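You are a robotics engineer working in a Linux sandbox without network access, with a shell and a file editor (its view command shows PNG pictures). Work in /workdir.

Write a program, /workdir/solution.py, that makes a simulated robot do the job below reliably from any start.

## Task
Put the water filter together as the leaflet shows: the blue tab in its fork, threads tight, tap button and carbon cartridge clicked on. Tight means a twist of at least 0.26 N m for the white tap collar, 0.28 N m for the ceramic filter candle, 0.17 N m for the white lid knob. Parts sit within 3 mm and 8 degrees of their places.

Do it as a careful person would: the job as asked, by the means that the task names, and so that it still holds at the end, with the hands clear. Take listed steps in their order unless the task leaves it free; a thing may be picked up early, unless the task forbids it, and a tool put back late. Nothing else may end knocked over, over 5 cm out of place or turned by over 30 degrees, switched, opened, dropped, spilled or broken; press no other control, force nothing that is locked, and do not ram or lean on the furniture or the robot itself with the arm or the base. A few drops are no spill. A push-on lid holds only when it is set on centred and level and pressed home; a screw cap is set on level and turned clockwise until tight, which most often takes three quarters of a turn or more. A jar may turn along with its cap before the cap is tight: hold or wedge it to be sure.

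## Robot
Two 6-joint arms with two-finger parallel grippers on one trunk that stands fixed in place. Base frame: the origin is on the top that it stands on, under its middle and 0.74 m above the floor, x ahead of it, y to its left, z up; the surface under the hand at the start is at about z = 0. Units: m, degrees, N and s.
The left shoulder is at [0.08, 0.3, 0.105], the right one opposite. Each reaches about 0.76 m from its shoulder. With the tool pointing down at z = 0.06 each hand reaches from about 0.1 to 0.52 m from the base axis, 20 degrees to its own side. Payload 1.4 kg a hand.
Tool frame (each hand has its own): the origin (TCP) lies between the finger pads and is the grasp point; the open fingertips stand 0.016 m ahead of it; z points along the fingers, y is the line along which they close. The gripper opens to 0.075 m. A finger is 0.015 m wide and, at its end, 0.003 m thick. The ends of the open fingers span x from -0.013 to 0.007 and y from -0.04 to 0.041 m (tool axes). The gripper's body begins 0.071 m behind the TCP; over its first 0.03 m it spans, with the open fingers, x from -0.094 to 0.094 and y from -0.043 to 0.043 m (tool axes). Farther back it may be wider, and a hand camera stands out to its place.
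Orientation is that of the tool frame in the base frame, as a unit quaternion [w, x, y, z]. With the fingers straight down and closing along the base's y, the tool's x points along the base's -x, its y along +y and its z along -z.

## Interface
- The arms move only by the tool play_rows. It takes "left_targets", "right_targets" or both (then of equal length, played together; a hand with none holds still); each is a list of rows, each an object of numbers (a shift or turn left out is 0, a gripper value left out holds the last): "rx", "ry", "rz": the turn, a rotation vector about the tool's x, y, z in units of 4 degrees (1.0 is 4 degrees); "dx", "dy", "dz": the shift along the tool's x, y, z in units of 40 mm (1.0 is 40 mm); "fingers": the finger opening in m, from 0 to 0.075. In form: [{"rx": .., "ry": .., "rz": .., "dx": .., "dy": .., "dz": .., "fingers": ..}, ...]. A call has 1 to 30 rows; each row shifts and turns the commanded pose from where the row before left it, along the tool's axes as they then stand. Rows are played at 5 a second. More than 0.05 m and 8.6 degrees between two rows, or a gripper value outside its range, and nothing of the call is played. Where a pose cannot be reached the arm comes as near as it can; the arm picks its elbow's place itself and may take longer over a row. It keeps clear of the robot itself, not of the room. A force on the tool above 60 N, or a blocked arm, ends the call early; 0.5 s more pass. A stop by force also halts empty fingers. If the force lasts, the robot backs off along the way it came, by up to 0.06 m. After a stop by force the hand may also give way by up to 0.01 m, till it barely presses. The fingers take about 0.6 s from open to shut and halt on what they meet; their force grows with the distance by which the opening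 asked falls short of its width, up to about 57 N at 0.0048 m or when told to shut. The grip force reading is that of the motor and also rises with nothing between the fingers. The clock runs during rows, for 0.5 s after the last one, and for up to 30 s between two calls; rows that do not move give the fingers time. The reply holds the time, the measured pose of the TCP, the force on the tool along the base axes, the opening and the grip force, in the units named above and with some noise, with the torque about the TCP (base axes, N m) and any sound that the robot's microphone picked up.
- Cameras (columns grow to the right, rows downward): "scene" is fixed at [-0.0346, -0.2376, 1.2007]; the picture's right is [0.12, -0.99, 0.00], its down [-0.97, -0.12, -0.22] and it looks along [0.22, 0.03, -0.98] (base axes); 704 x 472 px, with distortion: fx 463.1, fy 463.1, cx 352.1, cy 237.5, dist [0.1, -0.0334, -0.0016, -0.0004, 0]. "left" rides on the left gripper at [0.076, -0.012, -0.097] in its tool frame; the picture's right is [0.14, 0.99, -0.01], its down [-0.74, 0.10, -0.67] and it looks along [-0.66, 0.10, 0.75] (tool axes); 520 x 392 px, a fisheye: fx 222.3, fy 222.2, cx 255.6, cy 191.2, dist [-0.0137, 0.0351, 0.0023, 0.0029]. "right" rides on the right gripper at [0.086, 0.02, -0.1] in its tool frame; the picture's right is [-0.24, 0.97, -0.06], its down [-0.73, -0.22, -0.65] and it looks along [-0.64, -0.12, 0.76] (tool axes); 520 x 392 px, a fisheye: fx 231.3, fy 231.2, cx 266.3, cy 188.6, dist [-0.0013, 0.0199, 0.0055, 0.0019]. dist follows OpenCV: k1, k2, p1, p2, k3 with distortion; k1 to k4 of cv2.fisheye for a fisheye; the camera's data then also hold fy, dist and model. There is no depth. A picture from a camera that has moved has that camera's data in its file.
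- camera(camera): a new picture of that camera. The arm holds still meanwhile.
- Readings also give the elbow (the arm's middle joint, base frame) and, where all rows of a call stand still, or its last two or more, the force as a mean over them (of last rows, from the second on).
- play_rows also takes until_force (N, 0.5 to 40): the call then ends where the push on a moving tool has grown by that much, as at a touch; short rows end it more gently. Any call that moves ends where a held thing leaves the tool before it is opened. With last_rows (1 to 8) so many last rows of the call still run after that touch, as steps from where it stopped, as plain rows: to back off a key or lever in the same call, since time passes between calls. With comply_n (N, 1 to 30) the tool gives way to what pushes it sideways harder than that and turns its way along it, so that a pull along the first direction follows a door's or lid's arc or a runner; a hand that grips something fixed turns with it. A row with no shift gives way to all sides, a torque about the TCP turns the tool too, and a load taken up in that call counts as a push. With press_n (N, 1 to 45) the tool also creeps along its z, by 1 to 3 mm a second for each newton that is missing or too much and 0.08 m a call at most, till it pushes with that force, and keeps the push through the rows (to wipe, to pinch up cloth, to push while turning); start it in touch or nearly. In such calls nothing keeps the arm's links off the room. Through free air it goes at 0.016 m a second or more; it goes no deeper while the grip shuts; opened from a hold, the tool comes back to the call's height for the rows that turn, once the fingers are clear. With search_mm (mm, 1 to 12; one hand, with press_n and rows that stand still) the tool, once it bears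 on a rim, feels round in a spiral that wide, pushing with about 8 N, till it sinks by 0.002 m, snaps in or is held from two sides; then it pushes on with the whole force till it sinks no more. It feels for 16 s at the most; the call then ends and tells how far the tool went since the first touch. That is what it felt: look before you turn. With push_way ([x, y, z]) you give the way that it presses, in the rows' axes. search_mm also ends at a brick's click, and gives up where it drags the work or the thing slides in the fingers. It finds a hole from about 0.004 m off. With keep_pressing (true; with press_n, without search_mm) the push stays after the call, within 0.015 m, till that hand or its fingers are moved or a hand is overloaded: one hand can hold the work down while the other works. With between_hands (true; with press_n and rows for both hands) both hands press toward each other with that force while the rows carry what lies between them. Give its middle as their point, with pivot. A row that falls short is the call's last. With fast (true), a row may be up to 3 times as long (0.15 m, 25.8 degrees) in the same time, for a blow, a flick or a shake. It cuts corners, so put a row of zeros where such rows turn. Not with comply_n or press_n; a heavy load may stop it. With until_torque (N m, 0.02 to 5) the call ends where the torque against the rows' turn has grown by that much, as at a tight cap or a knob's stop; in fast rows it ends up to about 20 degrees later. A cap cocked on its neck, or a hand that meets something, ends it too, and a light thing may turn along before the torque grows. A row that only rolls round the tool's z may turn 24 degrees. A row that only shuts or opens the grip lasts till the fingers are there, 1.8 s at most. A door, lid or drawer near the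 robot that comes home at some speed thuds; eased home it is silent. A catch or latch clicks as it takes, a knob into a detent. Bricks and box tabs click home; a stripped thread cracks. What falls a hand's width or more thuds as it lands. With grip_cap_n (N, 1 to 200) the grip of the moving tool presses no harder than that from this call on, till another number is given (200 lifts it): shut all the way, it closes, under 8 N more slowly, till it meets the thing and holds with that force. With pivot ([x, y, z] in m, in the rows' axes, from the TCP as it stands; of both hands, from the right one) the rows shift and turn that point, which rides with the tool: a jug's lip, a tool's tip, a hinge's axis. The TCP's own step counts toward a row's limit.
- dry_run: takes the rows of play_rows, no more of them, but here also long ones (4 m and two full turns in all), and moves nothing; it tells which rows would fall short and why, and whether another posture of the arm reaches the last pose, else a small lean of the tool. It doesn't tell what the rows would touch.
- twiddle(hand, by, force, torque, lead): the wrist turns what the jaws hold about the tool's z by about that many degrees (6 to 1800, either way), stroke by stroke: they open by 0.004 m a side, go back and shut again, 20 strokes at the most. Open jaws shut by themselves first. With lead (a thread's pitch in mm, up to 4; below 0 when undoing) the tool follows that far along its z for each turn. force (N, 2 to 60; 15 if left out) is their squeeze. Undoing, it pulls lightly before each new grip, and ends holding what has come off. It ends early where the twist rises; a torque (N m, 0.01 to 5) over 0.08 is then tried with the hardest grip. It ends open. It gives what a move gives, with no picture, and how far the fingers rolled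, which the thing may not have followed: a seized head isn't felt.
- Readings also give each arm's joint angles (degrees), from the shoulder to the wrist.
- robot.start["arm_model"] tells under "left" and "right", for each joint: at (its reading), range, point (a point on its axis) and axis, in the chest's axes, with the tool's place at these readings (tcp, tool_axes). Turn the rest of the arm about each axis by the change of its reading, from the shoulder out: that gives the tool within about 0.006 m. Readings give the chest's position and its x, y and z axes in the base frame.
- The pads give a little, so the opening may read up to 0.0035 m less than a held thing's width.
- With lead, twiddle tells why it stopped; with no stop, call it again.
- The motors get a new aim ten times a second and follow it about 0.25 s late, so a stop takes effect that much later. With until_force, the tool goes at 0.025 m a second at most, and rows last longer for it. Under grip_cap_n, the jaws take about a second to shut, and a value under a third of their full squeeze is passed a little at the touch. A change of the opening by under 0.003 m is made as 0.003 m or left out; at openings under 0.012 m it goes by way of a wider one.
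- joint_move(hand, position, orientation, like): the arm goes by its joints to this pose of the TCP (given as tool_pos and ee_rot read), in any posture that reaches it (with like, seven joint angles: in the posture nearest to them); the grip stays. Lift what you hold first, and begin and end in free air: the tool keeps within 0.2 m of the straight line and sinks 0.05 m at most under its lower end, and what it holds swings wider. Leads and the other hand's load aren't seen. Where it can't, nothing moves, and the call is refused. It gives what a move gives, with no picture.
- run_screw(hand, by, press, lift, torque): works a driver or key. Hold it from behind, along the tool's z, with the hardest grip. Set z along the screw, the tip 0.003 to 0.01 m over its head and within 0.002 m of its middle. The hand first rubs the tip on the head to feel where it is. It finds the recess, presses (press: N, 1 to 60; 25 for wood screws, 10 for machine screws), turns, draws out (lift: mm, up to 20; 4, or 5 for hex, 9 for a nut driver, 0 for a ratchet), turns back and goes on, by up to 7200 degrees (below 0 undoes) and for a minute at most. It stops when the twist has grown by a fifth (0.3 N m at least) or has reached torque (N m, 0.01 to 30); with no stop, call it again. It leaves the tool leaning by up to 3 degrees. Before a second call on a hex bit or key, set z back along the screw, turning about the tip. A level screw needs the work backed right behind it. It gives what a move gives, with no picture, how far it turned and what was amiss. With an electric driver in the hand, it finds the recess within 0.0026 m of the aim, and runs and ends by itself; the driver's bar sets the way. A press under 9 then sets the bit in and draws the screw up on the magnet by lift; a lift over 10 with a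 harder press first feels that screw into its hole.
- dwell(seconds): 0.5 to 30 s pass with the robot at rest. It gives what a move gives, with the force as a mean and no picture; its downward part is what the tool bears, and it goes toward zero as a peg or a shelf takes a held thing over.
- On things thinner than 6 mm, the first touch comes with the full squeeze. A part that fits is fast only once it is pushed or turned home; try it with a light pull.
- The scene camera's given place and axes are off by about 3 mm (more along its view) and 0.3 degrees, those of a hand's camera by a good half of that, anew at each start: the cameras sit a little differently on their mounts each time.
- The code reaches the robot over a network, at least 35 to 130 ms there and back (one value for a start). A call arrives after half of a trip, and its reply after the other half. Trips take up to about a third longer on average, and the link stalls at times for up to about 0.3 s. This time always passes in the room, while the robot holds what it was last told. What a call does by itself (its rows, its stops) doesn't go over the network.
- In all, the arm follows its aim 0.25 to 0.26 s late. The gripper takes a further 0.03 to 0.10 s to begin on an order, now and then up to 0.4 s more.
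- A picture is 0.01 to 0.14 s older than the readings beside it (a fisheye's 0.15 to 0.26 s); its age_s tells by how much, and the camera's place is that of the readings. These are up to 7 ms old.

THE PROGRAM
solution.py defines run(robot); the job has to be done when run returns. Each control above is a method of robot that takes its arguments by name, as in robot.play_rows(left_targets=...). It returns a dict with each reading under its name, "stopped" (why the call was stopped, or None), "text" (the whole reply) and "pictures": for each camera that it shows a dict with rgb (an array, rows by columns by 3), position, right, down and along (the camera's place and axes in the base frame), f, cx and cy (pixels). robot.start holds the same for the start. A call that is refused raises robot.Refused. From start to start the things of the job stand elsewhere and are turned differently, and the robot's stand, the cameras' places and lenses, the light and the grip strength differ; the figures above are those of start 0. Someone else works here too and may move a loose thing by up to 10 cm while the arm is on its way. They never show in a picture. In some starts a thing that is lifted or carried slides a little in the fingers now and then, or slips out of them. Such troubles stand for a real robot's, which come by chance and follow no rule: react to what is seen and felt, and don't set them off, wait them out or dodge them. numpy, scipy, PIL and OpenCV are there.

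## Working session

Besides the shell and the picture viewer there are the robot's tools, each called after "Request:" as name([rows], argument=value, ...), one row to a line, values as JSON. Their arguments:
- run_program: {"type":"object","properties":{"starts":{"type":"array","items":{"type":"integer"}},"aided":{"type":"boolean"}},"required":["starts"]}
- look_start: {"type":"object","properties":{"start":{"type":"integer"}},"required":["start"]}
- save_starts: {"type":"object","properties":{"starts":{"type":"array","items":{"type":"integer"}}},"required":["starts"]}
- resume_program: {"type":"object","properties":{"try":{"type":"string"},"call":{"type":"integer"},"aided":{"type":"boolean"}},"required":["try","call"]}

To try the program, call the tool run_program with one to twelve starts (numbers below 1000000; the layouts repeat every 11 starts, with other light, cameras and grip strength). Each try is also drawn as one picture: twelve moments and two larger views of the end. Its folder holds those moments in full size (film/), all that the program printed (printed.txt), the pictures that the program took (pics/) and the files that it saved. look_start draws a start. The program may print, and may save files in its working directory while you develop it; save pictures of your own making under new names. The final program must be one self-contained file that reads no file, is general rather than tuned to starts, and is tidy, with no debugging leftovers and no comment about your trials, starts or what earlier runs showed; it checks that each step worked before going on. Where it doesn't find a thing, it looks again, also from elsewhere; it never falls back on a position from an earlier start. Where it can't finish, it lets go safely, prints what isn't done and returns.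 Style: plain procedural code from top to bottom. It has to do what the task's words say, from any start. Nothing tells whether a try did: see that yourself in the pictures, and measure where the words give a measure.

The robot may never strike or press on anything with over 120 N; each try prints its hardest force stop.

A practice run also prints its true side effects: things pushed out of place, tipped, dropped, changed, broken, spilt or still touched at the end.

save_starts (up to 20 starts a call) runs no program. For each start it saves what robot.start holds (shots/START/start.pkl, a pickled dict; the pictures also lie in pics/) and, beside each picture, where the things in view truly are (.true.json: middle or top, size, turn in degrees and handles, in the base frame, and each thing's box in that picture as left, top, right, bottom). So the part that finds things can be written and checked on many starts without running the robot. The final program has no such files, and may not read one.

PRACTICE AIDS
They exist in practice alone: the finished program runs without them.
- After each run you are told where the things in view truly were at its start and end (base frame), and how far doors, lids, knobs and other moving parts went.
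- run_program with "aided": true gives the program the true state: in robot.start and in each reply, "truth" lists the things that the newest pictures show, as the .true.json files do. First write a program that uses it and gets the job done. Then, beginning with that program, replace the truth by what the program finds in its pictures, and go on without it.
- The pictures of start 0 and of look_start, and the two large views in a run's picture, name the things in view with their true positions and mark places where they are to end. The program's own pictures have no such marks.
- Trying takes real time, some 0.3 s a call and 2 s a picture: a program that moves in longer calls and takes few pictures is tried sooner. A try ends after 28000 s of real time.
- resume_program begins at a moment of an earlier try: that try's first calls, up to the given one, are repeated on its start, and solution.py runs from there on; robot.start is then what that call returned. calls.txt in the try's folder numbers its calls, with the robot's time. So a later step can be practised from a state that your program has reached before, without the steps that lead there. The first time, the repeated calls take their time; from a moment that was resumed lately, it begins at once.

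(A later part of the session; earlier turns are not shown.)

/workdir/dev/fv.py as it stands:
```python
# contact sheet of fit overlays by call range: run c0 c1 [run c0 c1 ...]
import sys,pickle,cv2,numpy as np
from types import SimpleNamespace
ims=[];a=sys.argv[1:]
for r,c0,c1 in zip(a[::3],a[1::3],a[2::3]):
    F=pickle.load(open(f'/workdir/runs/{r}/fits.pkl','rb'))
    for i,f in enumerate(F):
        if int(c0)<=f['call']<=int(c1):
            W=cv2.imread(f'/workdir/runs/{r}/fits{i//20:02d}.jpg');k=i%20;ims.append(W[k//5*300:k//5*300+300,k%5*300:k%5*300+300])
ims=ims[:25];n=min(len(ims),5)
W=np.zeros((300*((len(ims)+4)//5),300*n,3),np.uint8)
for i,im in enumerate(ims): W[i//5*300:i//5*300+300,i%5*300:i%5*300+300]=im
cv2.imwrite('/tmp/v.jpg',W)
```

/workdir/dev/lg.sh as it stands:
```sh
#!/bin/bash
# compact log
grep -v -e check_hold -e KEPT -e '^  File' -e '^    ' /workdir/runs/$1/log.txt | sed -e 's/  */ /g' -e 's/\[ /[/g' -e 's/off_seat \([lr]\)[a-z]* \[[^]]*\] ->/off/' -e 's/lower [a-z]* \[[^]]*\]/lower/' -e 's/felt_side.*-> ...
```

```bash
cd /workdir && cat src/z_run.py && cat src/k_build.py
```

```text
# ---------------------------------------------------------------- the job

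ATTEMPTS = 8
STEPS = [(kind, stud) for kind in PARTS if kind in MARKS for stud in range(MARKS[kind][0])]


def begin(robot):
    set_up(robot)
    first = overview(prepare(robot.start["pictures"]["scene"]))
    cell.clutter = [box((-100, 900), (-1200, 1200), (-10, 130)), box((600, 900), (-1200, 1200), (0, 400))]
    for arm in cell.arms:
        rise(arm, 50)
    survey(MARKS, [first])
    if not cell.base:
        raise Trouble("the filter's base is not to be seen")
    cell.studs = sorted(STUDS, key=lambda stud: -sum(norm(apply(cell.base.pose, (*stud, 0)) - arm.foot[:3, 3]) for arm in cell.arms))


def put_aside(arm):
    """Sets the load down on the bare table."""
    thing = arm.load
    turns = np.zeros(1) if lies(thing.pose) or thing.kind == "deck" else TURNS
    for pose in free_places(thing):
        merit = merits(arm, pose @ spin("z", turns) @ inv(thing.hold), (0, HOVER), arm.opening + 13, obstacles())
        if merit.max() > 8:
            return set_down(arm, pose, turns[merit.argmax()])
    raise Trouble(f"there is no room to set the {thing.kind} down")


def lift_hands():
    """Opens the hands that hold nothing, and lifts both clear."""
    for arm in cell.arms:
        if not holds(arm):
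            set_fingers(arm, arm.opening + 13, 3)
        rise(arm, min(130 if arm.load else 60, max(340 - true_tool(arm)[2, 3], 30)))


def find_again(kinds):
    """Looks over the table, and searches for a part of each of these kinds if one is missing."""
    views = survey(["base"] + kinds)
    for kind in kinds:
        if cell.base and missing(kind):
            search(kind, views[0])
            map_clutter(views)
            cell.mistaken = []


def recover(kind):
    """After a mishap: lifts the hands clear, finds what has gone astray and sets down what a hand still holds."""
    lift_hands()
    find_again([kind] * (not cell.loose))
    for arm in cell.arms:
        if arm.load:
            put_aside(arm)


def do_step(kind, stud):
    """Fits one part, with some more tries if anything goes wrong."""
    seat = seat_of(kind, stud)
    for attempt in range(ATTEMPTS):
        try:
            if attempt:
                recover(kind)
            if not cell.base:
                raise Lost("the filter's base is not to be seen")
            if cell.loose and inspect(kind, seat) is None:
                find_again([kind])
                cell.loose = cell.loose if missing(kind) else None
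            show_on_filter(cell.loose and kind, seat)
            return fasten(kind, seat, None if cell.loose else place(kind, seat))
        except Trouble as trouble:
            print(f"{kind}: {trouble}")
    raise Trouble(f"the {kind} could not be fitted")


def finish():
    """Sets down what a hand still holds and takes both hands away."""
    lift_hands()
    for arm in cell.arms:
        if arm.load:
            put_aside(arm)
        park(arm)


def run(robot):
    try:
        begin(robot)
        for kind, stud in STEPS:
            do_step(kind, stud)
        print("The filter is put together.")
    except Trouble as trouble:
        print(f"Stopped: {trouble}. Not done:", ", ".join(kind for kind, _ in STEPS[len(cell.fitted):]))
    try:
        finish()
    except Trouble as trouble:
        print(f"The hands stay where they are: {trouble}")


# ---------------------------------------------------------------- building the filter

# the twist that is tight, the push while tightening, and the degrees after which the thread must have run out
TWISTS = {"collar": (0.26, 9, 1200), "candle": (0.28, 24, 1200), "knob": (0.17, 18, 1900)}
WIDE, CLICKING = ("deck", "tank", "lid"), ("button", "carbon")
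CLICKS = (20, 28, 35, 42, 47.5)
PUSHES = {"button": (6, CLICKS), "carbon": (6, CLICKS), "seal": (22.6, (8, 11, 15, 20, 26)), "spindle": (0, (6,)),
          "washer": (18, (7, 12)), "sleeve": (40, (6, 9))}  # the opening of the fingers that push a part home, and the forces


def seated(arm, seat):
    """The tool's pose with its load in the seat."""
    return cell.base.pose @ seat @ inv(arm.load.hold)


def off_seat(arm, seat):
    """Looks how the load stands off the seat: a shift and a turn in the seat's axes."""
    if not check_hold(see_base(arm)):
        raise Trouble(f"the {arm.load.kind} does not show in the fingers")
    return offset_of(inv(cell.base.pose @ seat) @ true_tool(arm) @ arm.load.hold)


def align(arm, seat, height):
    """Brings the load to this height above the seat, by eye. A small part in a leaning hand slides ahead
    when it lands, so it is brought in a little short."""
    bottom = (true_tool(arm) @ arm.load.hold)[:3, 3]
    giving = true_tool(arm, arm.joints - strain(arm, arm.joints, bottom, -5 * UP)) @ arm.load.hold
    slide = (inv(cell.base.pose @ seat)[:3, :3] @ (giving[:3, 3] - bottom))[:2]
    seat = seat @ shift(*-0.3 * slide * max(1 - 6 / norm(slide), 0) * (arm.load.kind in TWISTS))
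    for count, gain in enumerate((1, 1, 0.6, 0.5)):
        off = off_seat(arm, seat)
        if count and norm(off[:2]) < 0.7 and norm(off[3:]) < 1 and (arm.load.kind != "deck" or abs(off[5]) < 0.3):
            break
        hop(arm, shift(z=height + 3 * (count == 0)) @ seated(arm, seat @ shift(*off[:2] * (1 - gain))))


def goes_in(offs):
    """For offsets from a seat (x, y, turn): the chances that the part's rim, and that the deck's tab, go in."""
    return expit(5 - 4.5 * norm(offs[..., :2])), expit(5 - 4.5 * np.abs(offs[..., 1] + 1.7 * offs[..., 2]))


def felt_side(arm, seat, free_force, free_torque):
    """Toward which side a wide load is off, by where it bears on the rim: a vector in the seat's axes."""
    lever = (true_tool(arm) - true_tool(arm) @ arm.load.hold)[:3, 3]
    force = arm.force - free_force
    bears = np.cross(UP, 1000 * (arm.torque - free_torque) + np.cross(lever, force)) / max(force[2], 2)
    side = (inv(cell.base.pose @ seat)[:3, :3] @ bears)[:2] / max(norm(bears), 60)
    return side * (-1 if arm.load.kind == "tank" else 1)


def peck(arm, seat):
    """Sets the load down again and again, each time where it is likeliest to go in, till it does."""
    kind, spec = arm.load.kind, PARTS[arm.load.kind]
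    counts = np.array([1, 1, kind == "deck"])
    rng = np.random.default_rng(len(arm.shunned))
    errors = rng.standard_t(4, (2000, 3)) * (1.0, 1.0, 0.5) * counts  # that the eye may make
    belief = np.ones(len(errors))
    for _ in range(16):
        before, free = arm.joints, (arm.force, arm.torque)
        if lower(arm, seated(arm, seat)) < 0.75 * spec.caught * cell.size:
            return
        side, off = felt_side(arm, seat, *free) * (kind in WIDE), off_seat(arm, seat)
        if off[2] < spec.caught:
            return
        place, rests = cell.base.pose @ seat, off[[0, 1, 5]] * counts
        landed = offset_of(inv(place) @ true_tool(arm, before) @ arm.load.hold)[[0, 1, 5]] * counts
        offs = np.linspace(landed, rests, 7)[1:, None] + errors
        rim, tab = goes_in(offs)
        belief *= 1.15 - (rim * tab ** counts[2]).max(0)
        belief *= np.exp(2 * ((1 - rim[-1]) * (offs[-1, :, :2] @ side) / norm(offs[-1, :, :2]) + counts[2] * rim[-1] * side[0]))
        aims = -rng.choice(errors, 300, p=belief / belief.sum())
        rim, tab = goes_in(aims[:, None] + errors)
        x, y, turn = aims[((rim * tab ** counts[2]) @ belief).argmax()] - (0.7 * landed + 0.3 * rests)
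        hop(arm, place @ shift(x, y, 7) @ spin("z", turn) @ inv(place) @ true_tool(arm))
    arm.shunned.append((arm.joints, 20, 10))
    raise Trouble(f"the {kind} does not go into its place")


def put_in(arm, seat):
    """Lowers the load into its place, as far as it goes with a light push."""
    spec = PARTS[arm.load.kind]
    height = (spec.rim - spec.seat) * cell.size + 4
    travel(arm, shift(z=height + 9) @ seated(arm, seat))
    if arm.load.kind == "tank":  # it passes the candles with room to spare, and the deck shows only from lower down
        settle(arm, shift(z=height + 9) @ seated(arm, seat), 2)
        height = 10
        if press(arm, 4, 30) < 65:
            raise Lost("the tank does not pass the candles")
    align(arm, seat, height)
    if arm.load.kind != "seal":
        return peck(arm, seat)
    lower(arm, seated(arm, seat), 2)  # it is squashed in the fingers, so it is laid on top of the neck and let spring back
    play(arm, [row(fingers=opening) for opening in np.arange(arm.opening, 31 * cell.size, 3.1)[1:] for _ in range(2)])


def fingertips(seat):
    """A function that gives the tool's pose with its fingertips at a height above the seat."""
    return lambda turn, tilt, height=0: (cell.base.pose @ seat @ spin("z", turn) @ shift(z=height) @ grow(1 / cell.size)
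                                         @ spin("y", -tilt) @ DOWN @ shift(-5.5, 0, -16))


def start_seal(seat):
    """Works the seal onto the top of the tap's neck. The tap's body is as wide as the seal, so fingers that shut
    on it bring the seal to the middle. Then they press it level with the neck's top."""
    tips, wide = fingertips(seat), PARTS["seal"].width * cell.size + 8
    arm, tilt, turn, stroke = best_hand(tips, (8, 14, 20, 28), (-6, 15, 36), wide, True)
    turns = turn - np.linspace(0, min(stroke, 100), 3)
    park(other(arm))
    travel(arm, tips(turn, tilt, 36), wide)
    if askew(seat_fit(see_base(arm), "seal", seat)):
        return
    for turn in turns:
        move(arm, tips(turn, tilt, -6) @ shift(3), 8)
        play(arm, [row(fingers=0)] * 3 + [row(fingers=wide)] * 2, grip_cap_n=5)
    for turn in turns[::-2]:
        rise(arm, tips(turn, tilt, 34)[2, 3] - true_tool(arm)[2, 3])
        move(arm, tips(turn, tilt, 34))
        set_fingers(arm, 19 * cell.size, 3, grip_cap_n=200)
        if askew(seat_fit(see_base(arm), "seal", seat)):
            break
        hop(arm, tips(turn, tilt, 28))
        lower(arm, tips(turn, tilt, 16), 4)
    rise(arm, 20)


def push_home(kind, seat):
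    """Pushes the part down with the fingertips, harder and harder; one that clicks on, till it clicks. Gives the arm."""
    opening, forces = PUSHES[kind]
    tips, start = fingertips(seat @ shift(z=SHAPES[kind][0]["high"][2])), PARTS[kind].caught + 4
    arm, tilt, turn, _ = best_hand(tips, (8, 14, 20, 28, 36, 44), (0, start + 12), opening + 3, False)
    park(other(arm))
    travel(arm, tips(turn, tilt, start + 12))
    if askew(seat_fit(see_base(arm), kind, seat)):
        return arm
    set_fingers(arm, opening * cell.size, 3, grip_cap_n=200)
    settle(arm, tips(turn, tilt, start), 0.4)
    inward = -apply(cell.base.pose, seat[:3, 3] * (1, 1, 0)) + cell.base.pose[:3, 3]
    if lower(arm, tips(turn, tilt), 5) > 8 and kind == "seal":  # a fingertip rests on the neck
        play(arm, [row(fingers=arm.opening + 3.1)] * 12, press_n=4, push_way=push_way(arm))
        lower(arm, tips(turn, tilt), 5)
    for force in forces:
        bear(arm, apply(true_tool(arm), (5.5, 0, 16)), force, [0] * 5, inward / 650 - UP)
        if clicked() or kind not in CLICKING and true_tool(arm)[2, 3] < tips(turn, tilt, 1)[2, 3]:
            break
    rise(arm, HOVER)
    set_fingers(arm, 45, 2)
    return arm


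def clicked():
    return "snap" in cell.heard or "click" in cell.heard


def twist(arm, kind, seat, degrees, firmly=False):
    """Turns the part in the fingers clockwise, by this much at most. Tells whether it is tight now.
    For the last bit, or all the way if firmly, the hand bears down hard, so that nothing turns along."""
    tight, hard_push, _ = TWISTS[kind]
    start, push = true_tool(arm), hard_push if firmly else 7
    centre = np.r_[apply(cell.base.pose, seat[:3, 3])[:2], apply(start, (0, 0, 8))[2]]
    bear(arm, centre, push, [0])
    if not bear(arm, centre, push, np.linspace(0, -degrees, int(degrees / 7.5) + 2)[1:], until_torque=0.55 * tight):
        return False
    for count in range(20):
        felt = (arm.torque + np.cross(true_tool(arm)[:3, 3] - centre, arm.force) / 1000)[2]
        wanting = 1.4 * tight + 0.05 - felt
        if count and wanting < 0:
            return True
        if -offset_of(true_tool(arm) @ inv(start))[5] > degrees - 4 or count > 3 and felt < 0.6 * tight:
            break
        bear(arm, centre, hard_push, [-np.clip(1 + 10 * wanting, 1.5, 3.5) * (count > 0)] * 3)
    return False


def wall_grasp(arm, around):
    """The arm's best pinch on the base's wall, well clear of the shape around: its turn, tilt and way; or None."""
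    options = [(tilt, way) for tilt in PARTS["base's wall"].tilts for way in (0, 180)]
    tools = np.array([grasp_of("base's wall", cell.base.pose, TURNS, tilt, way) for tilt, way in options])
    merit = merits(arm, tools, (0, HOVER), 30, obstacles() + around)
    merit += 0.05 * norm(tools[..., :3, 3] - apply(cell.base.pose, (0, TAP_Y, 0)))
    i, j = np.unravel_index(merit.argmax(), merit.shape)
    return (TURNS[j], *options[i]) if merit.max() > 12 else None


def hold_base(arm, around):
    """The arm holds the base by its wall, so that it cannot swing round its tap."""
    if not (pinch := wall_grasp(arm, around)):
        return park(arm)
    if not arm.calibrated:
        calibrate(arm)
    travel(arm, shift(z=HOVER) @ grasp_of("base's wall", cell.base.pose, *pinch), 30)
    see_base(arm)
    move(arm, shift(z=HOVER * 0.8) @ grasp_of("base's wall", cell.base.pose, *pinch))
    settle(arm, grasp_of("base's wall", cell.base.pose, *pinch), 1)
    grip(arm, "base's wall")


def screw(kind, seat):
    """Screws the part down, stroke by stroke, till it is tight. Gives the arm."""
    name = "candle's top" if kind == "candle" else kind
    width = PARTS[name].width * cell.size

    def grasp(turn, tilt, height=3):
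        return grasp_of(name, cell.base.pose @ seat @ shift(z=height), turn, tilt)

    arm, tilt, turn, stroke = best_hand(grasp, PARTS[name].tilts, (0, 20), width + 14, True)
    if kind == "collar":
        postures = joints_for(arm, grasp(turn - np.linspace(0, stroke, 4), tilt, 15))
        hold_base(other(arm), sum((arm_shape(arm, joints) for joints in postures), []))
    else:
        park(other(arm))
    travel(arm, grasp(turn, tilt, 30), width + 14)
    before = cell.base.pose
    for done in np.arange(0, TWISTS[kind][2] + 900, stroke):
        loosen(BASE, (1, 1, 1))
        see_base(arm)
        dragged = -offset_of(inv(before) @ cell.base.pose)[5]
        if dragged > 40:
            break
        rows = rows_through(arm, joints_for(arm, line(true_tool(arm), grasp(turn, tilt), 8.0)))
        play(arm, rows + [row(), row(fingers=width - 8)], grip_cap_n=200)
        if not width - 5 < arm.opening < width + 4:
            raise Trouble(f"the fingers missed the {kind}")
        if twist(arm, kind, seat, stroke, dragged > 8 or done > TWISTS[kind][2]):
            for hand in (arm, other(arm)) if kind == "collar" else (arm,):
                let_go(hand)
            return arm
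        rows, arm.strain = easing(arm) + [row(fingers=width + 14)], 0.0
        back = offset_of(grasp(turn, tilt) @ inv(true_tool(arm)))[5]
        turns = np.linspace(turn - back, turn, int(abs(back) / 14) + 2)[1:]
        play(arm, rows + rows_through(arm, joints_for(arm, grasp(turns, tilt, 4)), pace=1.8), fast=True)
    rise(arm, HOVER)
    raise Trouble(f"the {kind} does not get tight")


def seat_fit(view, kind, seat):
    """How far the part sits off its seat, as a shift and a turn; None if it shows neither there nor stuck above it."""
    screen, best, most = screen_for(view, cell.base) + placed(cell.built, cell.base.pose), None, LEAST
    spread = np.array([1.0, 1.0, 3, 1.5, 1.5, 3 if kind == "deck" else 0.01] if kind in WIDE else [0.7, 0.7, 4, 3, 3, 0.01])
    guesses = [shift(z=height) for height in np.arange(0, PARTS[kind].caught + 3, 9)]
    guesses += [spin("z", turn) @ shift(4.5, 0, 13) @ spin("y", 48) @ spin("z", -turn) for turn in TURNS[::4] if kind == "seal"]
    for number, guess in enumerate(guesses):
        found = fit(view, SHAPES[kind], cell.base.pose @ seat @ guess, spread * (2, 2, 1, 3, 3, 1) ** np.sign(number), screen)
        if found.score - 0.08 * (number > 0) > most and coloured(view, kind, found.pose, screen):
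            best, most = offset_of(inv(cell.base.pose @ seat) @ found.pose), found.score - 0.08 * (number > 0)
    return best


def seat_check(arm, kind, seat):
    loosen(BASE, (1.5, 1.5, 1))
    view = snap(arm)
    locate(view, cell.base)
    return seat_fit(view, kind, seat)


def askew(off):
    return off is not None and norm(off[3:5]) > 28


def sits(off):
    return off is not None and abs(off[2]) < 2.4 and norm(off[3:5]) < 7


def inspect(kind, seat, arm=None):
    """Looks how the part sits: from where this arm is, and unless it sits well, from two other sides."""
    tips = fingertips(seat @ shift(z=SHAPES[kind][0]["high"][2] + PARTS[kind].caught + 14))
    show_on_filter(kind, seat)
    offs = [seat_check(arm, kind, seat)] if arm else []
    if not any(map(sits, offs)):
        with suppress(Trouble):
            arm, tilt, turn, stroke = best_hand(tips, (20, 32, 44, 56, 68), (0,), 45, True)
            park(other(arm))
            for turn in (turn, turn - stroke):
                travel(arm, tips(turn, tilt), 45)
                offs.append(seat_check(arm, kind, seat))
    offs = [off for off in offs if off is not None]
    return np.median(offs, 0) if offs else None


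def show_on_filter(kind=None, seat=None):
    """Gives the filter the shape of what is built, and of a part that rests on it still loose."""
    loose = placed(SHAPES[kind], seat @ shift(z=0 if cell.loose.fast else 3)) if kind else []
    cell.base.shape, cell.base.cover = cell.built + loose, loose * (kind in WIDE)
    cell.base.face = cell.built[cell.covered:] + loose * (kind in TWISTS)


def add_to_filter(kind, seat, off):
    """From now on the part belongs to the filter's shape. What comes on a wide part goes by where that part lies."""
    if kind in WIDE:
        play_in_seat = shift(*off[:2]) @ spin("z", off[5])
        cell.base.pose, cell.built = cell.base.pose @ play_in_seat, placed(cell.built, inv(play_in_seat))
    cell.covered = len(cell.built) if kind in ("deck", "lid") else cell.covered
    cell.built = cell.built + placed(SHAPES[kind], seat)
    cell.fitted, cell.loose = cell.fitted + [kind], None
    show_on_filter()


def place(kind, seat):
    """Brings a part to its seat and lets go of it, after a first stroke if it is one to screw on. Gives the arm."""
    plan = fetch(kind, cell.base.pose @ seat)
    arm, cell.heard = plan.arm, ""
    loosen(BASE, (0.4, 0.4, 0.15))
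    put_in(arm, seat @ spin("z", plan.put * (kind != "deck")))
    cell.things.remove(arm.load)
    cell.loose, arm.load = arm.load, None
    cell.loose.fast = twist(arm, kind, seat, plan.stroke) if kind in TWISTS else kind in CLICKING and clicked()
    show_on_filter(kind, seat)
    let_go(arm)
    return arm


def take_off(seat, off):
    """Takes a part that sits badly off the filter again."""
    thing = cell.loose
    thing.pose, thing.fast = cell.base.pose @ seat @ nudge([*off[:3], *off[3:] * 42 / max(norm(off[3:]), 42)]), False
    show_on_filter()
    plan = planner(thing, thing.pose, cell.base.pose @ seat, True)(thing.pose)
    if plan and thing.kind not in TWISTS:
        park(other(plan.arm))
        travel(plan.arm, shift(z=HOVER) @ grasp_of(thing.kind, thing.pose, plan.pick, plan.tilt, plan.way), open_width(thing.kind))
        take(thing, plan)
        cell.things.append(thing)
        cell.loose = None


def fasten(kind, seat, arm):
    """Screws or clicks the part on, or pushes it down if it sticks, and checks that it sits in its place."""
    thing, clicks = cell.loose, kind in CLICKING
    for count in range(3):
        if kind in TWISTS and not thing.fast:
            arm, thing.fast = screw(kind, seat), True
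        elif kind in PUSHES and not thing.fast and (count or clicks or kind == "seal"):
            if kind == "seal":
                start_seal(seat)
            arm, thing.fast = push_home(kind, seat), clicks and clicked()
        off = inspect(kind, seat, arm)
        if thing.fast and (off is None or off[2] < 4) or sits(off) and (not clicks or count == 2):
            return add_to_filter(kind, seat, off)
        if off is None:
            raise Lost(f"the {kind} does not show in its place")
        if kind not in PUSHES or askew(off):
            break
    take_off(seat, off)
    raise Trouble(f"the {kind} did not sit well")
```

```bash
cd /workdir && cat dev/hooks.py && cat dev/st.sh dev/rc.sh dev/tr.sh
```

```text
# ================================================================ DEV HOOKS
import pickle,json,sys,time
np.set_printoptions(precision=1,suppress=True,linewidth=200)
NAMES={'filter base':'base','red tap seal':'seal','tap spindle':'spindle','mineral stone cartridge':'mineral','candle deck':'deck','black rubber washer':'washer','blue mesh sleeve':'sleeve','clear upper tank':'tank','blue filter lid':'lid','white tap collar':'collar','blue tap button':'button','black carbon cartridge':'carbon','ceramic filter candle':'candle','white lid knob':'knob'}
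DEV=SimpleNamespace(crops=[],tags=[],n=0,truth=[],fits=[],spent={},calls=0,t0=time.time())
def P(*a):
    print(f"[{DEV.calls}|{cell.reply.get('time_s',0):.0f}]",*[round(x,2) if isinstance(x,(float,np.floating)) else x for x in a])
def dev_crop(v,items,size=300,margin=12):
    px=[project(v,Q,e[0],e[1])[0] for Q,e in items if len(e[0])] or [np.zeros((1,2))];al=np.concatenate(px);al=al[sample(v.valid,al[None])[0]>0]
    if len(al)<3: al=np.array([[0,0],v.valid.shape[::-1]])
    c=(al.max(0)+al.min(0))/2;r=(al.max(0)-al.min(0)).max()/2+margin;z=size/2/r
    M=np.array([[-z,0,z*c[0]+size/2],[0,-z,z*c[1]+size/2]]) if v.model=='fisheye' else np.array([[z,0,-z*c[0]+size/2],[0,z,-z*c[1]+size/2]])
    im=cv2.warpAffine(np.clip(v.rgb*190,0,255).astype(np.uint8),M,(size,size),flags=cv2.INTER_CUBIC)
    for p in px:
        for u in p@M[:,:2].T+M[:,2]: cv2.circle(im,tuple(np.round(np.clip(u,-999,999)*8).astype(int).tolist()),6,(255,0,0),-1,cv2.LINE_AA,3)
    return im
_fit=fit
def fit(view,shape,pose,spread,screen):
    f=_fit(view,shape,pose,spread,screen)
    if view.model=='fisheye':
        who=sys._getframe(1).f_code.co_name
        im=dev_crop(view,[(f.pose,visible_edges(view,shape,f.pose,screen))])
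        cv2.putText(im,f"{len(DEV.crops)} c{DEV.calls} {who[:8]} {f.score:.2f} v{norm(f.values):.1f}",(2,12),0,0.42,(255,255,0),1)
        DEV.crops.append(im)
        DEV.fits.append(dict(call=DEV.calls,pic=DEV.n,cam=view.pose.copy(),shape=shape,pose=pose,spread=spread,screen=screen,found=f,who=sys._getframe(2).f_code.co_name if who=='best_fit' else who,truth=DEV.truth))
    return f
def dev_save():
    for k in range(0,len(DEV.crops),20):
        ims=DEV.crops[k:k+20];W=np.zeros((300*((len(ims)+4)//5),1500,3),np.uint8)
        for i,im in enumerate(ims): W[i//5*300:i//5*300+300,i%5*300:i%5*300+300]=im
        cv2.imwrite(f'fits{k//20:02d}.jpg',W[:,:,::-1],[cv2.IMWRITE_JPEG_QUALITY,88])
class Spy:
    def __init__(s,r): s.r=r;s.start=r.start;s.Refused=r.Refused;DEV.truth=r.start.get('truth',[])
    def __getattr__(s,k):
        def call(**kw):
            DEV.calls+=1;t=time.time();t1=cell.reply['time_s'] if hasattr(cell,'reply') else 0;out=getattr(s.r,k)(**kw)
            key=k+('+press' if 'press_n' in kw else '')+('+load' if any(a.load for a in cell.arms) and k!='camera' else '');e=DEV.spent.setdefault(key,[0,0,0]);e[0]+=1;e[1]+=time.time()-t;e[2]+=out.get('time_s',t1)-t1
            if out.get('truth'): DEV.truth=out['truth']
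            DEV.n+=k=='camera'
            odd=[l for l in out['text'].split('\n') if l.strip() and not l.startswith(('time_s','left_','right_','left joints','right joints','chest ','stops so','every row'))]
            odd+=[f'{q}={out[q]}' for q in out if q not in('stopped','text','truth','pictures') and not q.startswith(('time_s','left','right','chest ','stop','every row'))]
            if k!='camera' and (odd or out['stopped']): P('  >>',(' | '.join(odd) or out['stopped']).replace("; the commanded pose now lies on the row's line, as far along as the tool got",'')[:330])
            return out
        return call
def truth(kind):
    return [(np.array(t['centre'])*1000,t['tilt'],t['yaw'],t['foot_top_z']) for t in DEV.truth if NAMES.get(t['name'])==kind]
def the(kind): return [t for t in cell.things if t.kind==kind][0]
def keep(name='state.pkl',**more):
    pickle.dump({k:v for k,v in vars(cell).items() if k not in('robot','reply')}|{'dev':dict(calls=DEV.calls,truth=DEV.truth,**more)},open(f'{name}','wb'));P('KEPT',name)
def restore(robot,path):
    vars(cell).update(pickle.load(open('/workdir/runs/'+path,'rb')));[vars(t).setdefault('cover',[]) for t in cell.things+[cell.loose] if t];cell.robot=robot;note(robot.start);DEV.calls=cell.dev['calls'];DEV.truth=DEV.truth or cell.dev['truth'];return cell.dev
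def brief(x):
    if isinstance(x,SimpleNamespace):
        if getattr(x,'pose',0) is None: return x.kind
        if hasattr(x,'merit'): return f'plan({x.arm.name} w{x.way} t{x.tilt:.0f} {x.pick:.0f}>{x.put:.0f} s{x.stroke} m{x.merit:.0f})'
        if hasattr(x,'score'): return f'fit({x.score:.2f} v{norm(x.values):.1f} l{lean(x.pose):.0f})'
        if hasattr(x,'kind'): return f'{x.kind}{x.pose[:3,3].round()}'
        return getattr(x,'name','view')
    if isinstance(x,np.ndarray): return str((x[:3,3] if x.shape==(4,4) else x).round(1)) if x.size<17 else 'arr'
    if isinstance(x,(float,np.floating)): return f'{x:.1f}'
    if isinstance(x,(tuple,list)): return '('+' '.join(map(brief,x))+')'
    return 'fn' if callable(x) else str(x)[:30]
def trace(name,extra=None):
    f=globals()[name]
    def g(*a,**k):
        out=f(*a,**k);P(name,*[brief(x) for x in a],*[f'{q}={brief(v)}' for q,v in k.items()],'->',brief(out),*([extra(*a)] if extra else []));return out
    globals()[name]=g
def arm_state(arm,*a): return f'F{arm.force} T{np.round(arm.torque,2).tolist()} o{arm.opening:.1f} z{true_tool(arm)[2,3]:.1f}'
def base_truth():
    t=truth('base')
    if not t: return ''
    return f'base est {cell.base.pose[:3,3]} {bearing(cell.base.pose[:3,0]):.1f} size {cell.size:.3f} true {t[0][0]} tilt {t[0][1]} yaw {t[0][2]} {t[0][3]}'
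for _n,_e in (('next_carry',None),('look_at',None),('examine',None),('search',lambda k,p:f'{[(brief(t),round(lean(t.pose))) for t in cell.things if t.kind==k]} true {truth(k)}'),('wall_grasp',None),('best_drag',None),('drag',lambda t:truth(t.kind)),('take_off',None),('go_above',None),('lower',arm_state),('grip',arm_state),('barred',None),('best_hand',None),('seat_check',None),('set_down',None),('calibrate',lambda a:base_truth()),
              ('check_hold',lambda v:f'slid {offset_of(inv(v.arm.load.grasped)@v.arm.load.hold)}'),
              ('survey',lambda *a:f'missing {[k for k in MARKS if missing(k)]}')): trace(_n,_e)
_run=globals().get('run')
def run(robot):
    import traceback
    real=sys.stdout;sys.stdout=open('log.txt','w',buffering=1)
    try: experiment(Spy(robot))
    except Exception as e:
        traceback.print_exc(file=sys.stdout);print(repr(e)[:100],file=real)
    finally:
        pickle.dump(DEV.fits,open('fits.pkl','wb'))
        dev_save();print('real',round(time.time()-DEV.t0),'cpu',round(time.process_time()),{k:[round(x) for x in e] for k,e in DEV.spent.items()})
def steps(first,last):
    for i in range(first,last):
        P('=== STEP',i,STEPS[i]);do_step(*STEPS[i]);P(base_truth(),truth(STEPS[i][0]));keep(f's{i+1}.pkl')
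_place=place
def place(kind,seat):
    out=_place(kind,seat)
    keep(f'p{len(cell.fitted)}.pkl',arm=out.name)
    return out
trace('off_seat');trace('felt_side')
_see_base=see_base
def see_base(arm):
    v=_see_base(arm);fr=sys._getframe(1)
    if fr.f_code.co_name=='screw':
        kind,seat=fr.f_locals['kind'],fr.f_locals['seat']
        f=_fit(v,SHAPES[kind],cell.base.pose@seat,[0.7,0.7,4,3,3,0.01],screen_for(v,cell.base)+placed(cell.built,cell.base.pose))
        P('  part',round(f.score,2),offset_of(inv(cell.base.pose@seat)@f.pose)[:5],'base',cell.base.pose[:3,3],round(bearing(cell.base.pose[:3,0]),1),[(t[0].tolist(),t[2]) for t in truth('deck')+[x for x in truth(kind) if x[0][2]>70]])
    return v
_bear=bear
def bear(arm,point,force,turns,*a,**k):
    t=true_tool(arm);out=_bear(arm,point,force,turns,*a,**k)
    P('  bear',force,round(turns[-1],1),'moved',apply(true_tool(arm)@inv(t),point)-point,offset_of(true_tool(arm)@inv(t))[3:],arm_state(arm),np.round(arm.strain,0) if force>10 else '')
    return out
import os
START=int(os.getcwd().split('start')[-1]) if 'start' in os.getcwd() else -1
for _k,_s in SHAPES.items():
    for _i,_b in enumerate(_s): _b['id']=(_k,_i)
_peck=peck
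def peck(arm,seat):
    _peck(arm,seat)
    P('IN by readings',offset_of(inv(cell.base.pose@seat)@true_tool(arm)@arm.load.hold))
    if DEV.more: off_seat(arm,seat)
DEV.more=True
#!/bin/bash
# compact log of one step: run step width
/workdir/dev/lg.sh $1 ${3:-150} | awk -v s="=== STEP $2 " 'index($0,"=== STEP"){p=index($0,s)} p'
#!/bin/bash
for r in "$@"; do echo "## $r"; grep -n -v "^\[\|^ " /workdir/runs/$r/log.txt >/tmp/a; grep -n "DROPPED\|LAID\|CANNOT\|\] search\|FAILED\|END\|=== STEP\|force on the tool\|blocked" /workdir/runs/$r/log.txt >>/tmp/a; sort -n /tmp/a | cut -d: -f2- | sed 's/array//g; s/  */ /g; s/=== STEP //' | cut -c1-${W:-170}; done
#!/bin/bash
# troubles only
for r in "$@"; do echo "## $r"; grep -E '^[a-z]+: |FAILED|END|^real|Error|left the tool' /workdir/runs/$r/log.txt | sed -e 's/  */ /g' | cut -c1-130; done
```

```bash
cd /workdir && awk -F'[][|]' '$2>=165 && $2<=262' runs/063_start8/log.txt | cut -c1-210 | head -120
```

```text
[165|346] survey (base spindle) -> (view) missing ['spindle']
[165|346]   truth [('spindle', [([307, 159, 0], 82)])]
[168|355] look_at [300.  156.   -3.7] -> view
[168|355] examine view spindle [300.  156.   -3.7] 11 -> fit(0.31 v0.9 l83)
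[170|358] look_at [308.9 160.1  -3.7] -> view
[170|358] examine view spindle [308.9 160.1  -3.7] 5 -> fit(0.37 v0.5 l83)
[170|358] search spindle view -> None [('spindle[311. 186.   0.]', 83)] true [(array([307., 159.,   0.]), 82, 179.0, [-0.013, 0.014])]
[170|358] next_carry spindle [274.6  57.4  43.6] -> (spindle[311. 186.   0.] plan(left w180 t88 12>0 sFalse m23) [158.7  21.3   0.5])
[172|366] examine view spindle[308. 186.   0.] [306.6 159.4  -3.7] 5 -> fit(0.55 v0.9 l83)
[173|366] barred left [307.9 140.   18.5] -> False
[173|366] go_above spindle[308. 186.   0.] plan(left w180 t88 12>0 sFalse m23) -> True
[178|374] grip left spindle 0 -> None F[-0.   0.   0.1] T[0.01, -0.02, 0.0] o7.4 z19.0
[181|381] check_hold view -> fit(0.36 v0.6 l83) slid [ 0.5  0.2  0.4  0.2 -0.2  0. ]
[183|387] lower left [122.1  50.5  13.4] -> 5.6 F[0.1 0.6 5. ] T[-0.11, -0.01, 0.0] o7.5 z19.0
[186|390] examine view spindle[159.  21.   0.] [140.   40.   -3.7] 10 -> fit(0.38 v1.2 l83)
[186|390] set_down left [158.7  21.3   0.5] 0.0 -> None
[186|390] next_carry spindle [274.6  57.4  43.6] -> (spindle[159.  22.   1.] plan(right w0 t78 0>160 sFalse m25) None)
[189|403] examine view spindle[160.  21.   1.] [142.9  41.1  -3.6] 5 -> fit(0.43 v1.1 l83)
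[190|403] barred right [130.9  54.7  17.1] -> False
[190|403] go_above spindle[160.  21.   1.] plan(right w0 t78 0>160 sFalse m25) -> True
[192|409] grip right spindle 0 -> None F[0.1 0.3 0.3] T[0.0, -0.01, -0.03] o7.6 z17.3
[195|414] check_hold view -> fit(0.51 v1.3 l2) slid [-1.   0.1 -1.  -0.3  1.7  0.1]
[195|414] off_seat right [   0.  -124.1   53.2] -> [-2.3 -0.6 50.5 -0.7  2.3  0.1]
[197|417] check_hold view -> fit(0.46 v1.4 l1) slid [-1.4  0.3 -1.  -0.1  2.1  0.1]
[197|417] off_seat right [   0.  -124.1   53.2] -> [-0.8  0.9 42.7  0.5  0.3 -0. ]
[199|419] check_hold view -> fit(0.49 v2.3 l0) slid [-0.5  0.2 -2.4 -0.1  1.8  0.1]
[199|419] off_seat right [   0.  -124.1   53.2] -> [ 1.4  0.4 37.9 -0.  -0.3 -0.2]
[201|421] check_hold view -> fit(0.50 v2.3 l0) slid [-0.6  0.3 -2.3 -0.1  1.9  0.1]
[201|421] off_seat right [   0.  -124.1   53.2] -> [ 1.   0.3 40.4  0.1 -0.4  0.2]
[206|436] lower right [268.4  47.3  91.7] -> -1.6 F[0.6 2.  3.9] T[0.02, 0.0, 0.0] o7.6 z90.1
[206|436] IN by readings [ 8.6 -0.2 -0.8  0.2 -3.9  0.2]
[209|440] KEPT p1.pkl
[210|440] seat_check right spindle [   0.  -124.1   53.2] -> None
[210|440] best_hand fn (20 32 44 56 68) (0) 45 True -> (right 32 -140.0 120.0)
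[212|444] seat_check right spindle [   0.  -124.1   53.2] -> [ 0.   0.2 -1.5 -2.   1.8  0. ]
[214|449] seat_check right spindle [   0.  -124.1   53.2] -> [-0.8 -0.8 12.8 28.9  2.3 -0. ]
[214|449] askew [-0.4 -0.3  5.7 13.4  2.1 -0. ] -> False
[214|449] best_hand fn (8 14 20 28 36 44) (0 44) 3 False -> (right 20 160.0 0.0)
[216|453] askew [-0.3  0.6 10.5 12.5 20.2 -0. ] -> False
[221|462] lower right [273.8  56.8 114. ] 5 -> -10.7 F[1.5 2.3 1.2] T[-0.01, 0.01, 0.06] o0.0 z103.3
[222|463]   bear 6 0 moved [  1.1  -4.5 -10.5] [-1.2  0.1 -0.1] F[0.2 0.5 0.7] T[-0.03, 0.02, 0.03] o0.0 z92.8 
[225|466] seat_check right spindle [   0.  -124.1   53.2] -> [-0.1 -0.3  0.4  2.3  3.3  0. ]
[225|466] base est [381.2  32.5  -3.5] -102.9 size 0.887 true [359.  28.  50.] tilt 0 yaw -103.0 [-0.008, 0.108] [(array([326., 121.,   0.]), 82, -34.0, [-0.014, 0.015])]
[225|466] KEPT s2.pkl
[225|466] === STEP 2 ('collar', 0)
[225|466] next_carry collar [273.9  57.1  65.5] -> (collar[163.  94.  -4.] plan(left w0 t40 -90>130 s120.0 m26) None)
[228|477] examine view collar[165.  93.  -4.] [164.8  93.1  -3.6] 5 -> fit(0.74 v0.0 l0)
[229|477] barred left [164.8  96.8  16.1] -> False
[229|477] go_above collar[165.  93.  -4.] plan(left w0 t40 -90>130 s120.0 m26) -> True
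[231|482] grip left collar 0 -> None F[-0.1  0.2  0.3] T[0.02, -0.01, -0.02] o26.7 z16.6
[233|488] DROPPED collar [271.3  56.4 132.2]
[240|500] survey (base collar) -> (view) missing ['collar']
[240|500]   truth [('collar', [([272, -4, 2], 0)])]
[244|514] look_at [268.   12.   -3.6] -> view
[244|514] examine view collar [268.   12.   -3.6] 11 -> fit(0.93 v1.4 l0)
[246|517] look_at [271.8  -2.5  -3.6] -> view
[246|517] examine view collar [271.8  -2.5  -3.6] 5 -> fit(0.97 v0.4 l0)
[246|517] search collar view -> None [('collar[273.  -1.  -4.]', 0)] true [(array([272.,  -4.,   2.]), 0, -56.0, [-0.008, 0.011])]
[246|517] next_carry collar [273.9  57.2  65.4] -> (collar[273.  -1.  -4.] plan(left w0 t40 30>130 s120.0 m24) None)
[248|526] examine view collar[271.  -1.  -4.] [271.2  -1.5  -3.6] 5 -> fit(0.78 v0.0 l0)
[249|526] barred left [268.   -3.3  16.1] -> False
[249|526] go_above collar[271.  -1.  -4.] plan(left w0 t40 30>130 s120.0 m24) -> True
[251|532] grip left collar 0 -> None F[-0.2 -0.3 -0.1] T[0.01, 0.0, 0.02] o27.1 z15.1
[254|535] check_hold view -> fit(0.70 v0.9 l1) slid [-0.3  0.2  0.8 -0.   0.3 -0. ]
[254|535] off_seat left [   0.  -124.1   77.8] -> [-2.   1.  52.1 -0.4  0.2  0.8]
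[256|537] check_hold view -> fit(0.72 v0.9 l0) slid [-0.3  0.2  0.8  0.1  0.2 -0. ]
[256|537] off_seat left [   0.  -124.1   77.8] -> [ 0.4 -0.4 44.7  0.3 -0.1 -0. ]
[258|545] lower left [273.   55.1  84.1] -> 10.1 F[-1.4 -0.3  5.8] T[0.02, 0.1, 0.05] o27.1 z94.2
[258|545] IN by readings [ 1.1 -0.6 11.4  0.3 -0.5 -0.3]
[259|546]   bear 7 0 moved [-1.  -0.  -0.9] [-0.2  0.2  0.1] F[-0.4  0.  13. ] T[-0.02, 0.13, -0.02] o27.1 z93.4 
[260|550]   bear 7 -120.0 moved [-1.4  0.4 -4.8] [  -0.4    0.4 -119.7] F[-3.6  1.2  4.9] T[-0.05, -0.11, 0.06] o27.1 z88.6 
[262|553] KEPT p2.pkl
[262|553] best_hand fn [ 0.  4.  8. 12. 16. 20. 24. 28. 32. 36. 40.] (0 20) 42.0 True -> (left 40.0 130.0 120.0)
[262|553] wall_grasp right ({'planes': array([[ -0.8,  -0. {'planes': array([[ -1. ,   0. {'planes': array([[ -0.8,   0. {'planes': array([[ -1. ,  -0. {'planes': array([[ -1.,  -0., {'planes': array([[  -1.,  
real 923 cpu 96 {'play_rows': [175, 412, 516], 'camera': [71, 48, 0], 'dry_run': [7, 4, 0], 'play_rows+press': [45, 240, 102], 'play_rows+load': [23, 56, 52], 'play_rows+press+load': [10, 47, 33]}
```

```bash
cd /workdir && python3 dev/fv.py 063_start8 199 226 && cat src/d_shapes.py
```

```text
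# ---------------------------------------------------------------- the parts and the gripper

TAP_Y = -124.1
STUDS = [(45.1 * np.cos(a), 45.1 * np.sin(a)) for a in np.radians([60, 180, 300])]
TAP = [lathe([(5.4, 88.5, 1), (10.4, 88.5, 1), (10.4, 71.8, 0.5), (14.8, 71.8, 1), (14.8, 38.1, 1), (4.5, 38.1, 0),
              (4.5, 22, 0.5), (0, 22, 0), (0, 50, 0), (5.4, 50, 0)], 0, TAP_Y)]
SHAPES = {
    "base": [lathe([(0, 44.5, 0), (28.1, 44.5, 0.5), (28.1, 51.1, 1), (32.4, 51.1, 0.5), (32.4, 44.5, 1), (84.5, 44.5, 0),
                    (88.5, 0, 1), (0, 0, 0)]),
             lathe([(82, 119.6, 0), (83.8, 119.6, 0), (83.8, 44.5, 0), (82, 44.5, 0)], clear=True),
             box((-9, 9), (-111, -83), (44, 62), 0), box((83.4, 103), (-16.4, 16.4), (102.3, 117.1)),
             box((89.6, 103), (11.8, 16.4), (117.1, 127)), box((89.6, 103), (-16.4, -11.8), (117.1, 127))] + TAP,
    "spindle": [lathe([(0, 60.2, 0), (3.6, 60.2, 1), (4.8, 58.6, 0.5), (4.8, 38, 0.5), (9.3, 38, 1), (9.3, 35.5, 0.5),
                       (4.8, 35.5, 0), (4.8, 1, 1), (0, 0, 0)])],
    "seal": [lathe([(10.8, 4.6, 1), (14.9, 4.6, 1), (14.9, 0, 1), (10.8, 0, 1)])],
    "collar": [lathe([(5.2, 20.3, 1), (15.8, 20.3, 1), (15.8, 0, 1), (10.8, 0, 0), (10.8, 16, 0), (5.2, 16, 0)])],
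    "button": [lathe([(0, 18, 0), (7, 17, 0), (13.4, 14.6, 1), (13.4, 0, 1), (5, 0, 1), (5, 9, 0), (0, 9, 0)])],
    "mineral": [lathe([(0, 39.3, 0), (11, 39.3, 0), (12.4, 38, 1), (12.4, 30.6, 0.5), (27.3, 30.6, 1), (27.3, 26.2, 1),
                       (27.3, 4.9, 1), (27.3, 0, 1), (0, 0, 0)])],
    "carbon": [lathe([(0, 29.6, 0), (24.5, 29.6, 0), (26.8, 28.4, 1), (26.8, 4.9, 1), (27.2, 0, 1), (0, 0, 0)])],
    "deck": [lathe([(0, 44.1, 0), (8.5, 44.1, 1), (8.5, 19.8, 1), (77.8, 19.8, 0), (79.9, 17.7, 0.7), (79.9, 12.6, 0.3),
                    (87, 12.4, 0.3), (87, 7.2, 1), (80, 7.2, 0), (80, 0, 0), (0, 0, 0)]),
             box((86, 110.8), (-10.3, 10.3), (8.2, 11.8))] + [post(x, y, 5, 38.1, 19.8) for x, y in STUDS],
    "washer": [lathe([(5.9, 4.5, 1), (16.8, 4.5, 1), (16.8, 0, 1), (5.9, 0, 1)])],
    "candle": [lathe([(0, 92.8, 0), (12.7, 92.8, 0), (14.2, 91.3, 1), (14.2, 78.2, 1), (18.8, 71.6, 0), (18.8, 15.7, 1),
                      (18.9, 0, 1), (5.3, 0, 1), (5.3, 14, 0), (0, 14, 0)])],
    "sleeve": [lathe([(20.2, 69, 1), (22.9, 69, 1), (22.9, 62.3, 1), (22.9, 6, 1), (22.9, 0, 1), (20.2, 0, 0)])],
    "tank": [lathe([(81.7, 116, 0), (83.8, 116, 0), (83.8, 0, 0), (81.7, 0, 0)], clear=True)],
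    "lid": [lathe([(0, 46.8, 0), (2, 46.8, 1), (3, 45.8, 0), (3, 35.3, 1), (11.4, 35.3, 1), (11.4, 20.5, 1),
                   (87, 12.2, 1), (87, 7, 1), (80, 7, 0), (80, 0, 0), (0, 0, 0)])],
    "knob": [lathe([(0, 28.7, 0), (12.8, 28.7, 0.3), (17, 25.4, 1), (17, 17.5, 0.5), (14.3, 15.3, 0.5), (11.5, 15.3, 0),
                    (11.5, 0, 1), (3.3, 0, 1), (3.3, 12, 0), (0, 12, 0)])],
}
# The angles by which a loose part may lean when at rest; the first is the usual one.
LEANS = {"spindle": (0, 82.6), "candle": (90, 0), "sleeve": (0, 90), "knob": (0, 73, 90, 180),
         "collar": (0, 90, 180), "button": (0, 90, 180), "mineral": (0, 90), "carbon": (0, 90), "seal": (0, 90), "washer": (0, 90)}
FINGER_RIDGE = np.array([(-45.5, 1.7, -31.2), (-4.9, -0.5, 13.2), (6.5, 0.0, 15.4), (7.0, 2.2, 14.8),
                         (7.0, 7.15, -12.4), (7.0, 21.2, -46.0)])


def resting(kind, place, turn, angle):
    """The pose of a part that rests on the place, turned and leaning by these angles."""
    body = SHAPES[kind][0]
    leaning = spin("y", angle) @ shift(z=-body["high"][2] / 2)
    return shift(*place) @ spin("z", turn) @ grow(cell.size) @ shift(z=-apply(leaning, body["points"])[:, 2].min()) @ leaning


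def place_of(kind, pose):
    """The place on which a part with this pose rests."""
    body = SHAPES[kind][0]
    return np.r_[apply(pose, body["high"] * UP / 2)[:2], apply(pose, body["points"])[:, 2].min()]


def turned_round(kind, pose):
    place = place_of(kind, pose)
    return shift(*place) @ spin("z", 180) @ shift(*-place) @ pose


def gripper_shape(opening):
    tip = [(-7, 0.3, 16.5), (8, 0.3, 16.5), (-7, 3, 16.5), (8, 3, 16.5),
           (-31, 0.3, -12), (8, 0.3, -12), (-31, 8.5, -12), (8, 8.5, -12)]
    root = tip[4:] + [(-58, 0.5, -38), (-95, 1, -50), (-95, 25, -50), (8, 25, -50),
                      (-95, 1, -72), (8, 1, -72), (-95, 25, -72), (8, 25, -72)]
    fingers = [hull([(x, side * (y + opening / 2), z) for x, y, z in corners], 0)
               for side in (1, -1) for corners in (tip, root)]
    return fingers + [box((-96, 13), (-52, 52), (-97, -62), 0), box((-76, -12), (-33, 33), (-200, -97), 0)]


def gripper_balls(opening, camera):
    """Balls (x, y, z, radius) that outline the hand."""
    balls = []
    for z in (15, 10, 4, -3, -11, -20, -29, -39, -50, -62):
        back, thick = np.interp(z, (-50, -39, 0, 15), (-94, -53, -18, -5)), np.interp(z, (-50, -12, 15), (25, 7, 3))
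        for x in np.linspace(back, 7, int((7 - back) / (6 - z / 7)) + 2):
            balls += [(x, side * (opening / 2 + y), z, 0) for side in (1, -1) for y in (0, thick)[x not in (back, 7):]]
    balls += [(x, y, -80, 19) for x in (-79, -54, -29, -4) for y in (-35, -12, 12, 35)]
    balls += [(-44, 0, z, 33) for z in (-115, -140, -165)]
    return np.array(balls + [(x, camera[1], -105, 10) for x in (15, 35, 55)] + [(*camera + (7, 0, -8), 24)])


def finger_edges(opening):
    points, ways = [], []
    for side in (1, -1):
        ridge = (FINGER_RIDGE + (0, opening / 2, 0)) * (1, side, 1)
        for a, b in zip(ridge, ridge[1:]):
            count = int(norm(b - a) / 3 + 0.6)
            points += [a + (b - a) * (k + 0.5) / count for k in range(count)]
            ways += [(b - a) / norm(b - a)] * count
    return np.array(points), np.array(ways), np.ones(len(points))
```

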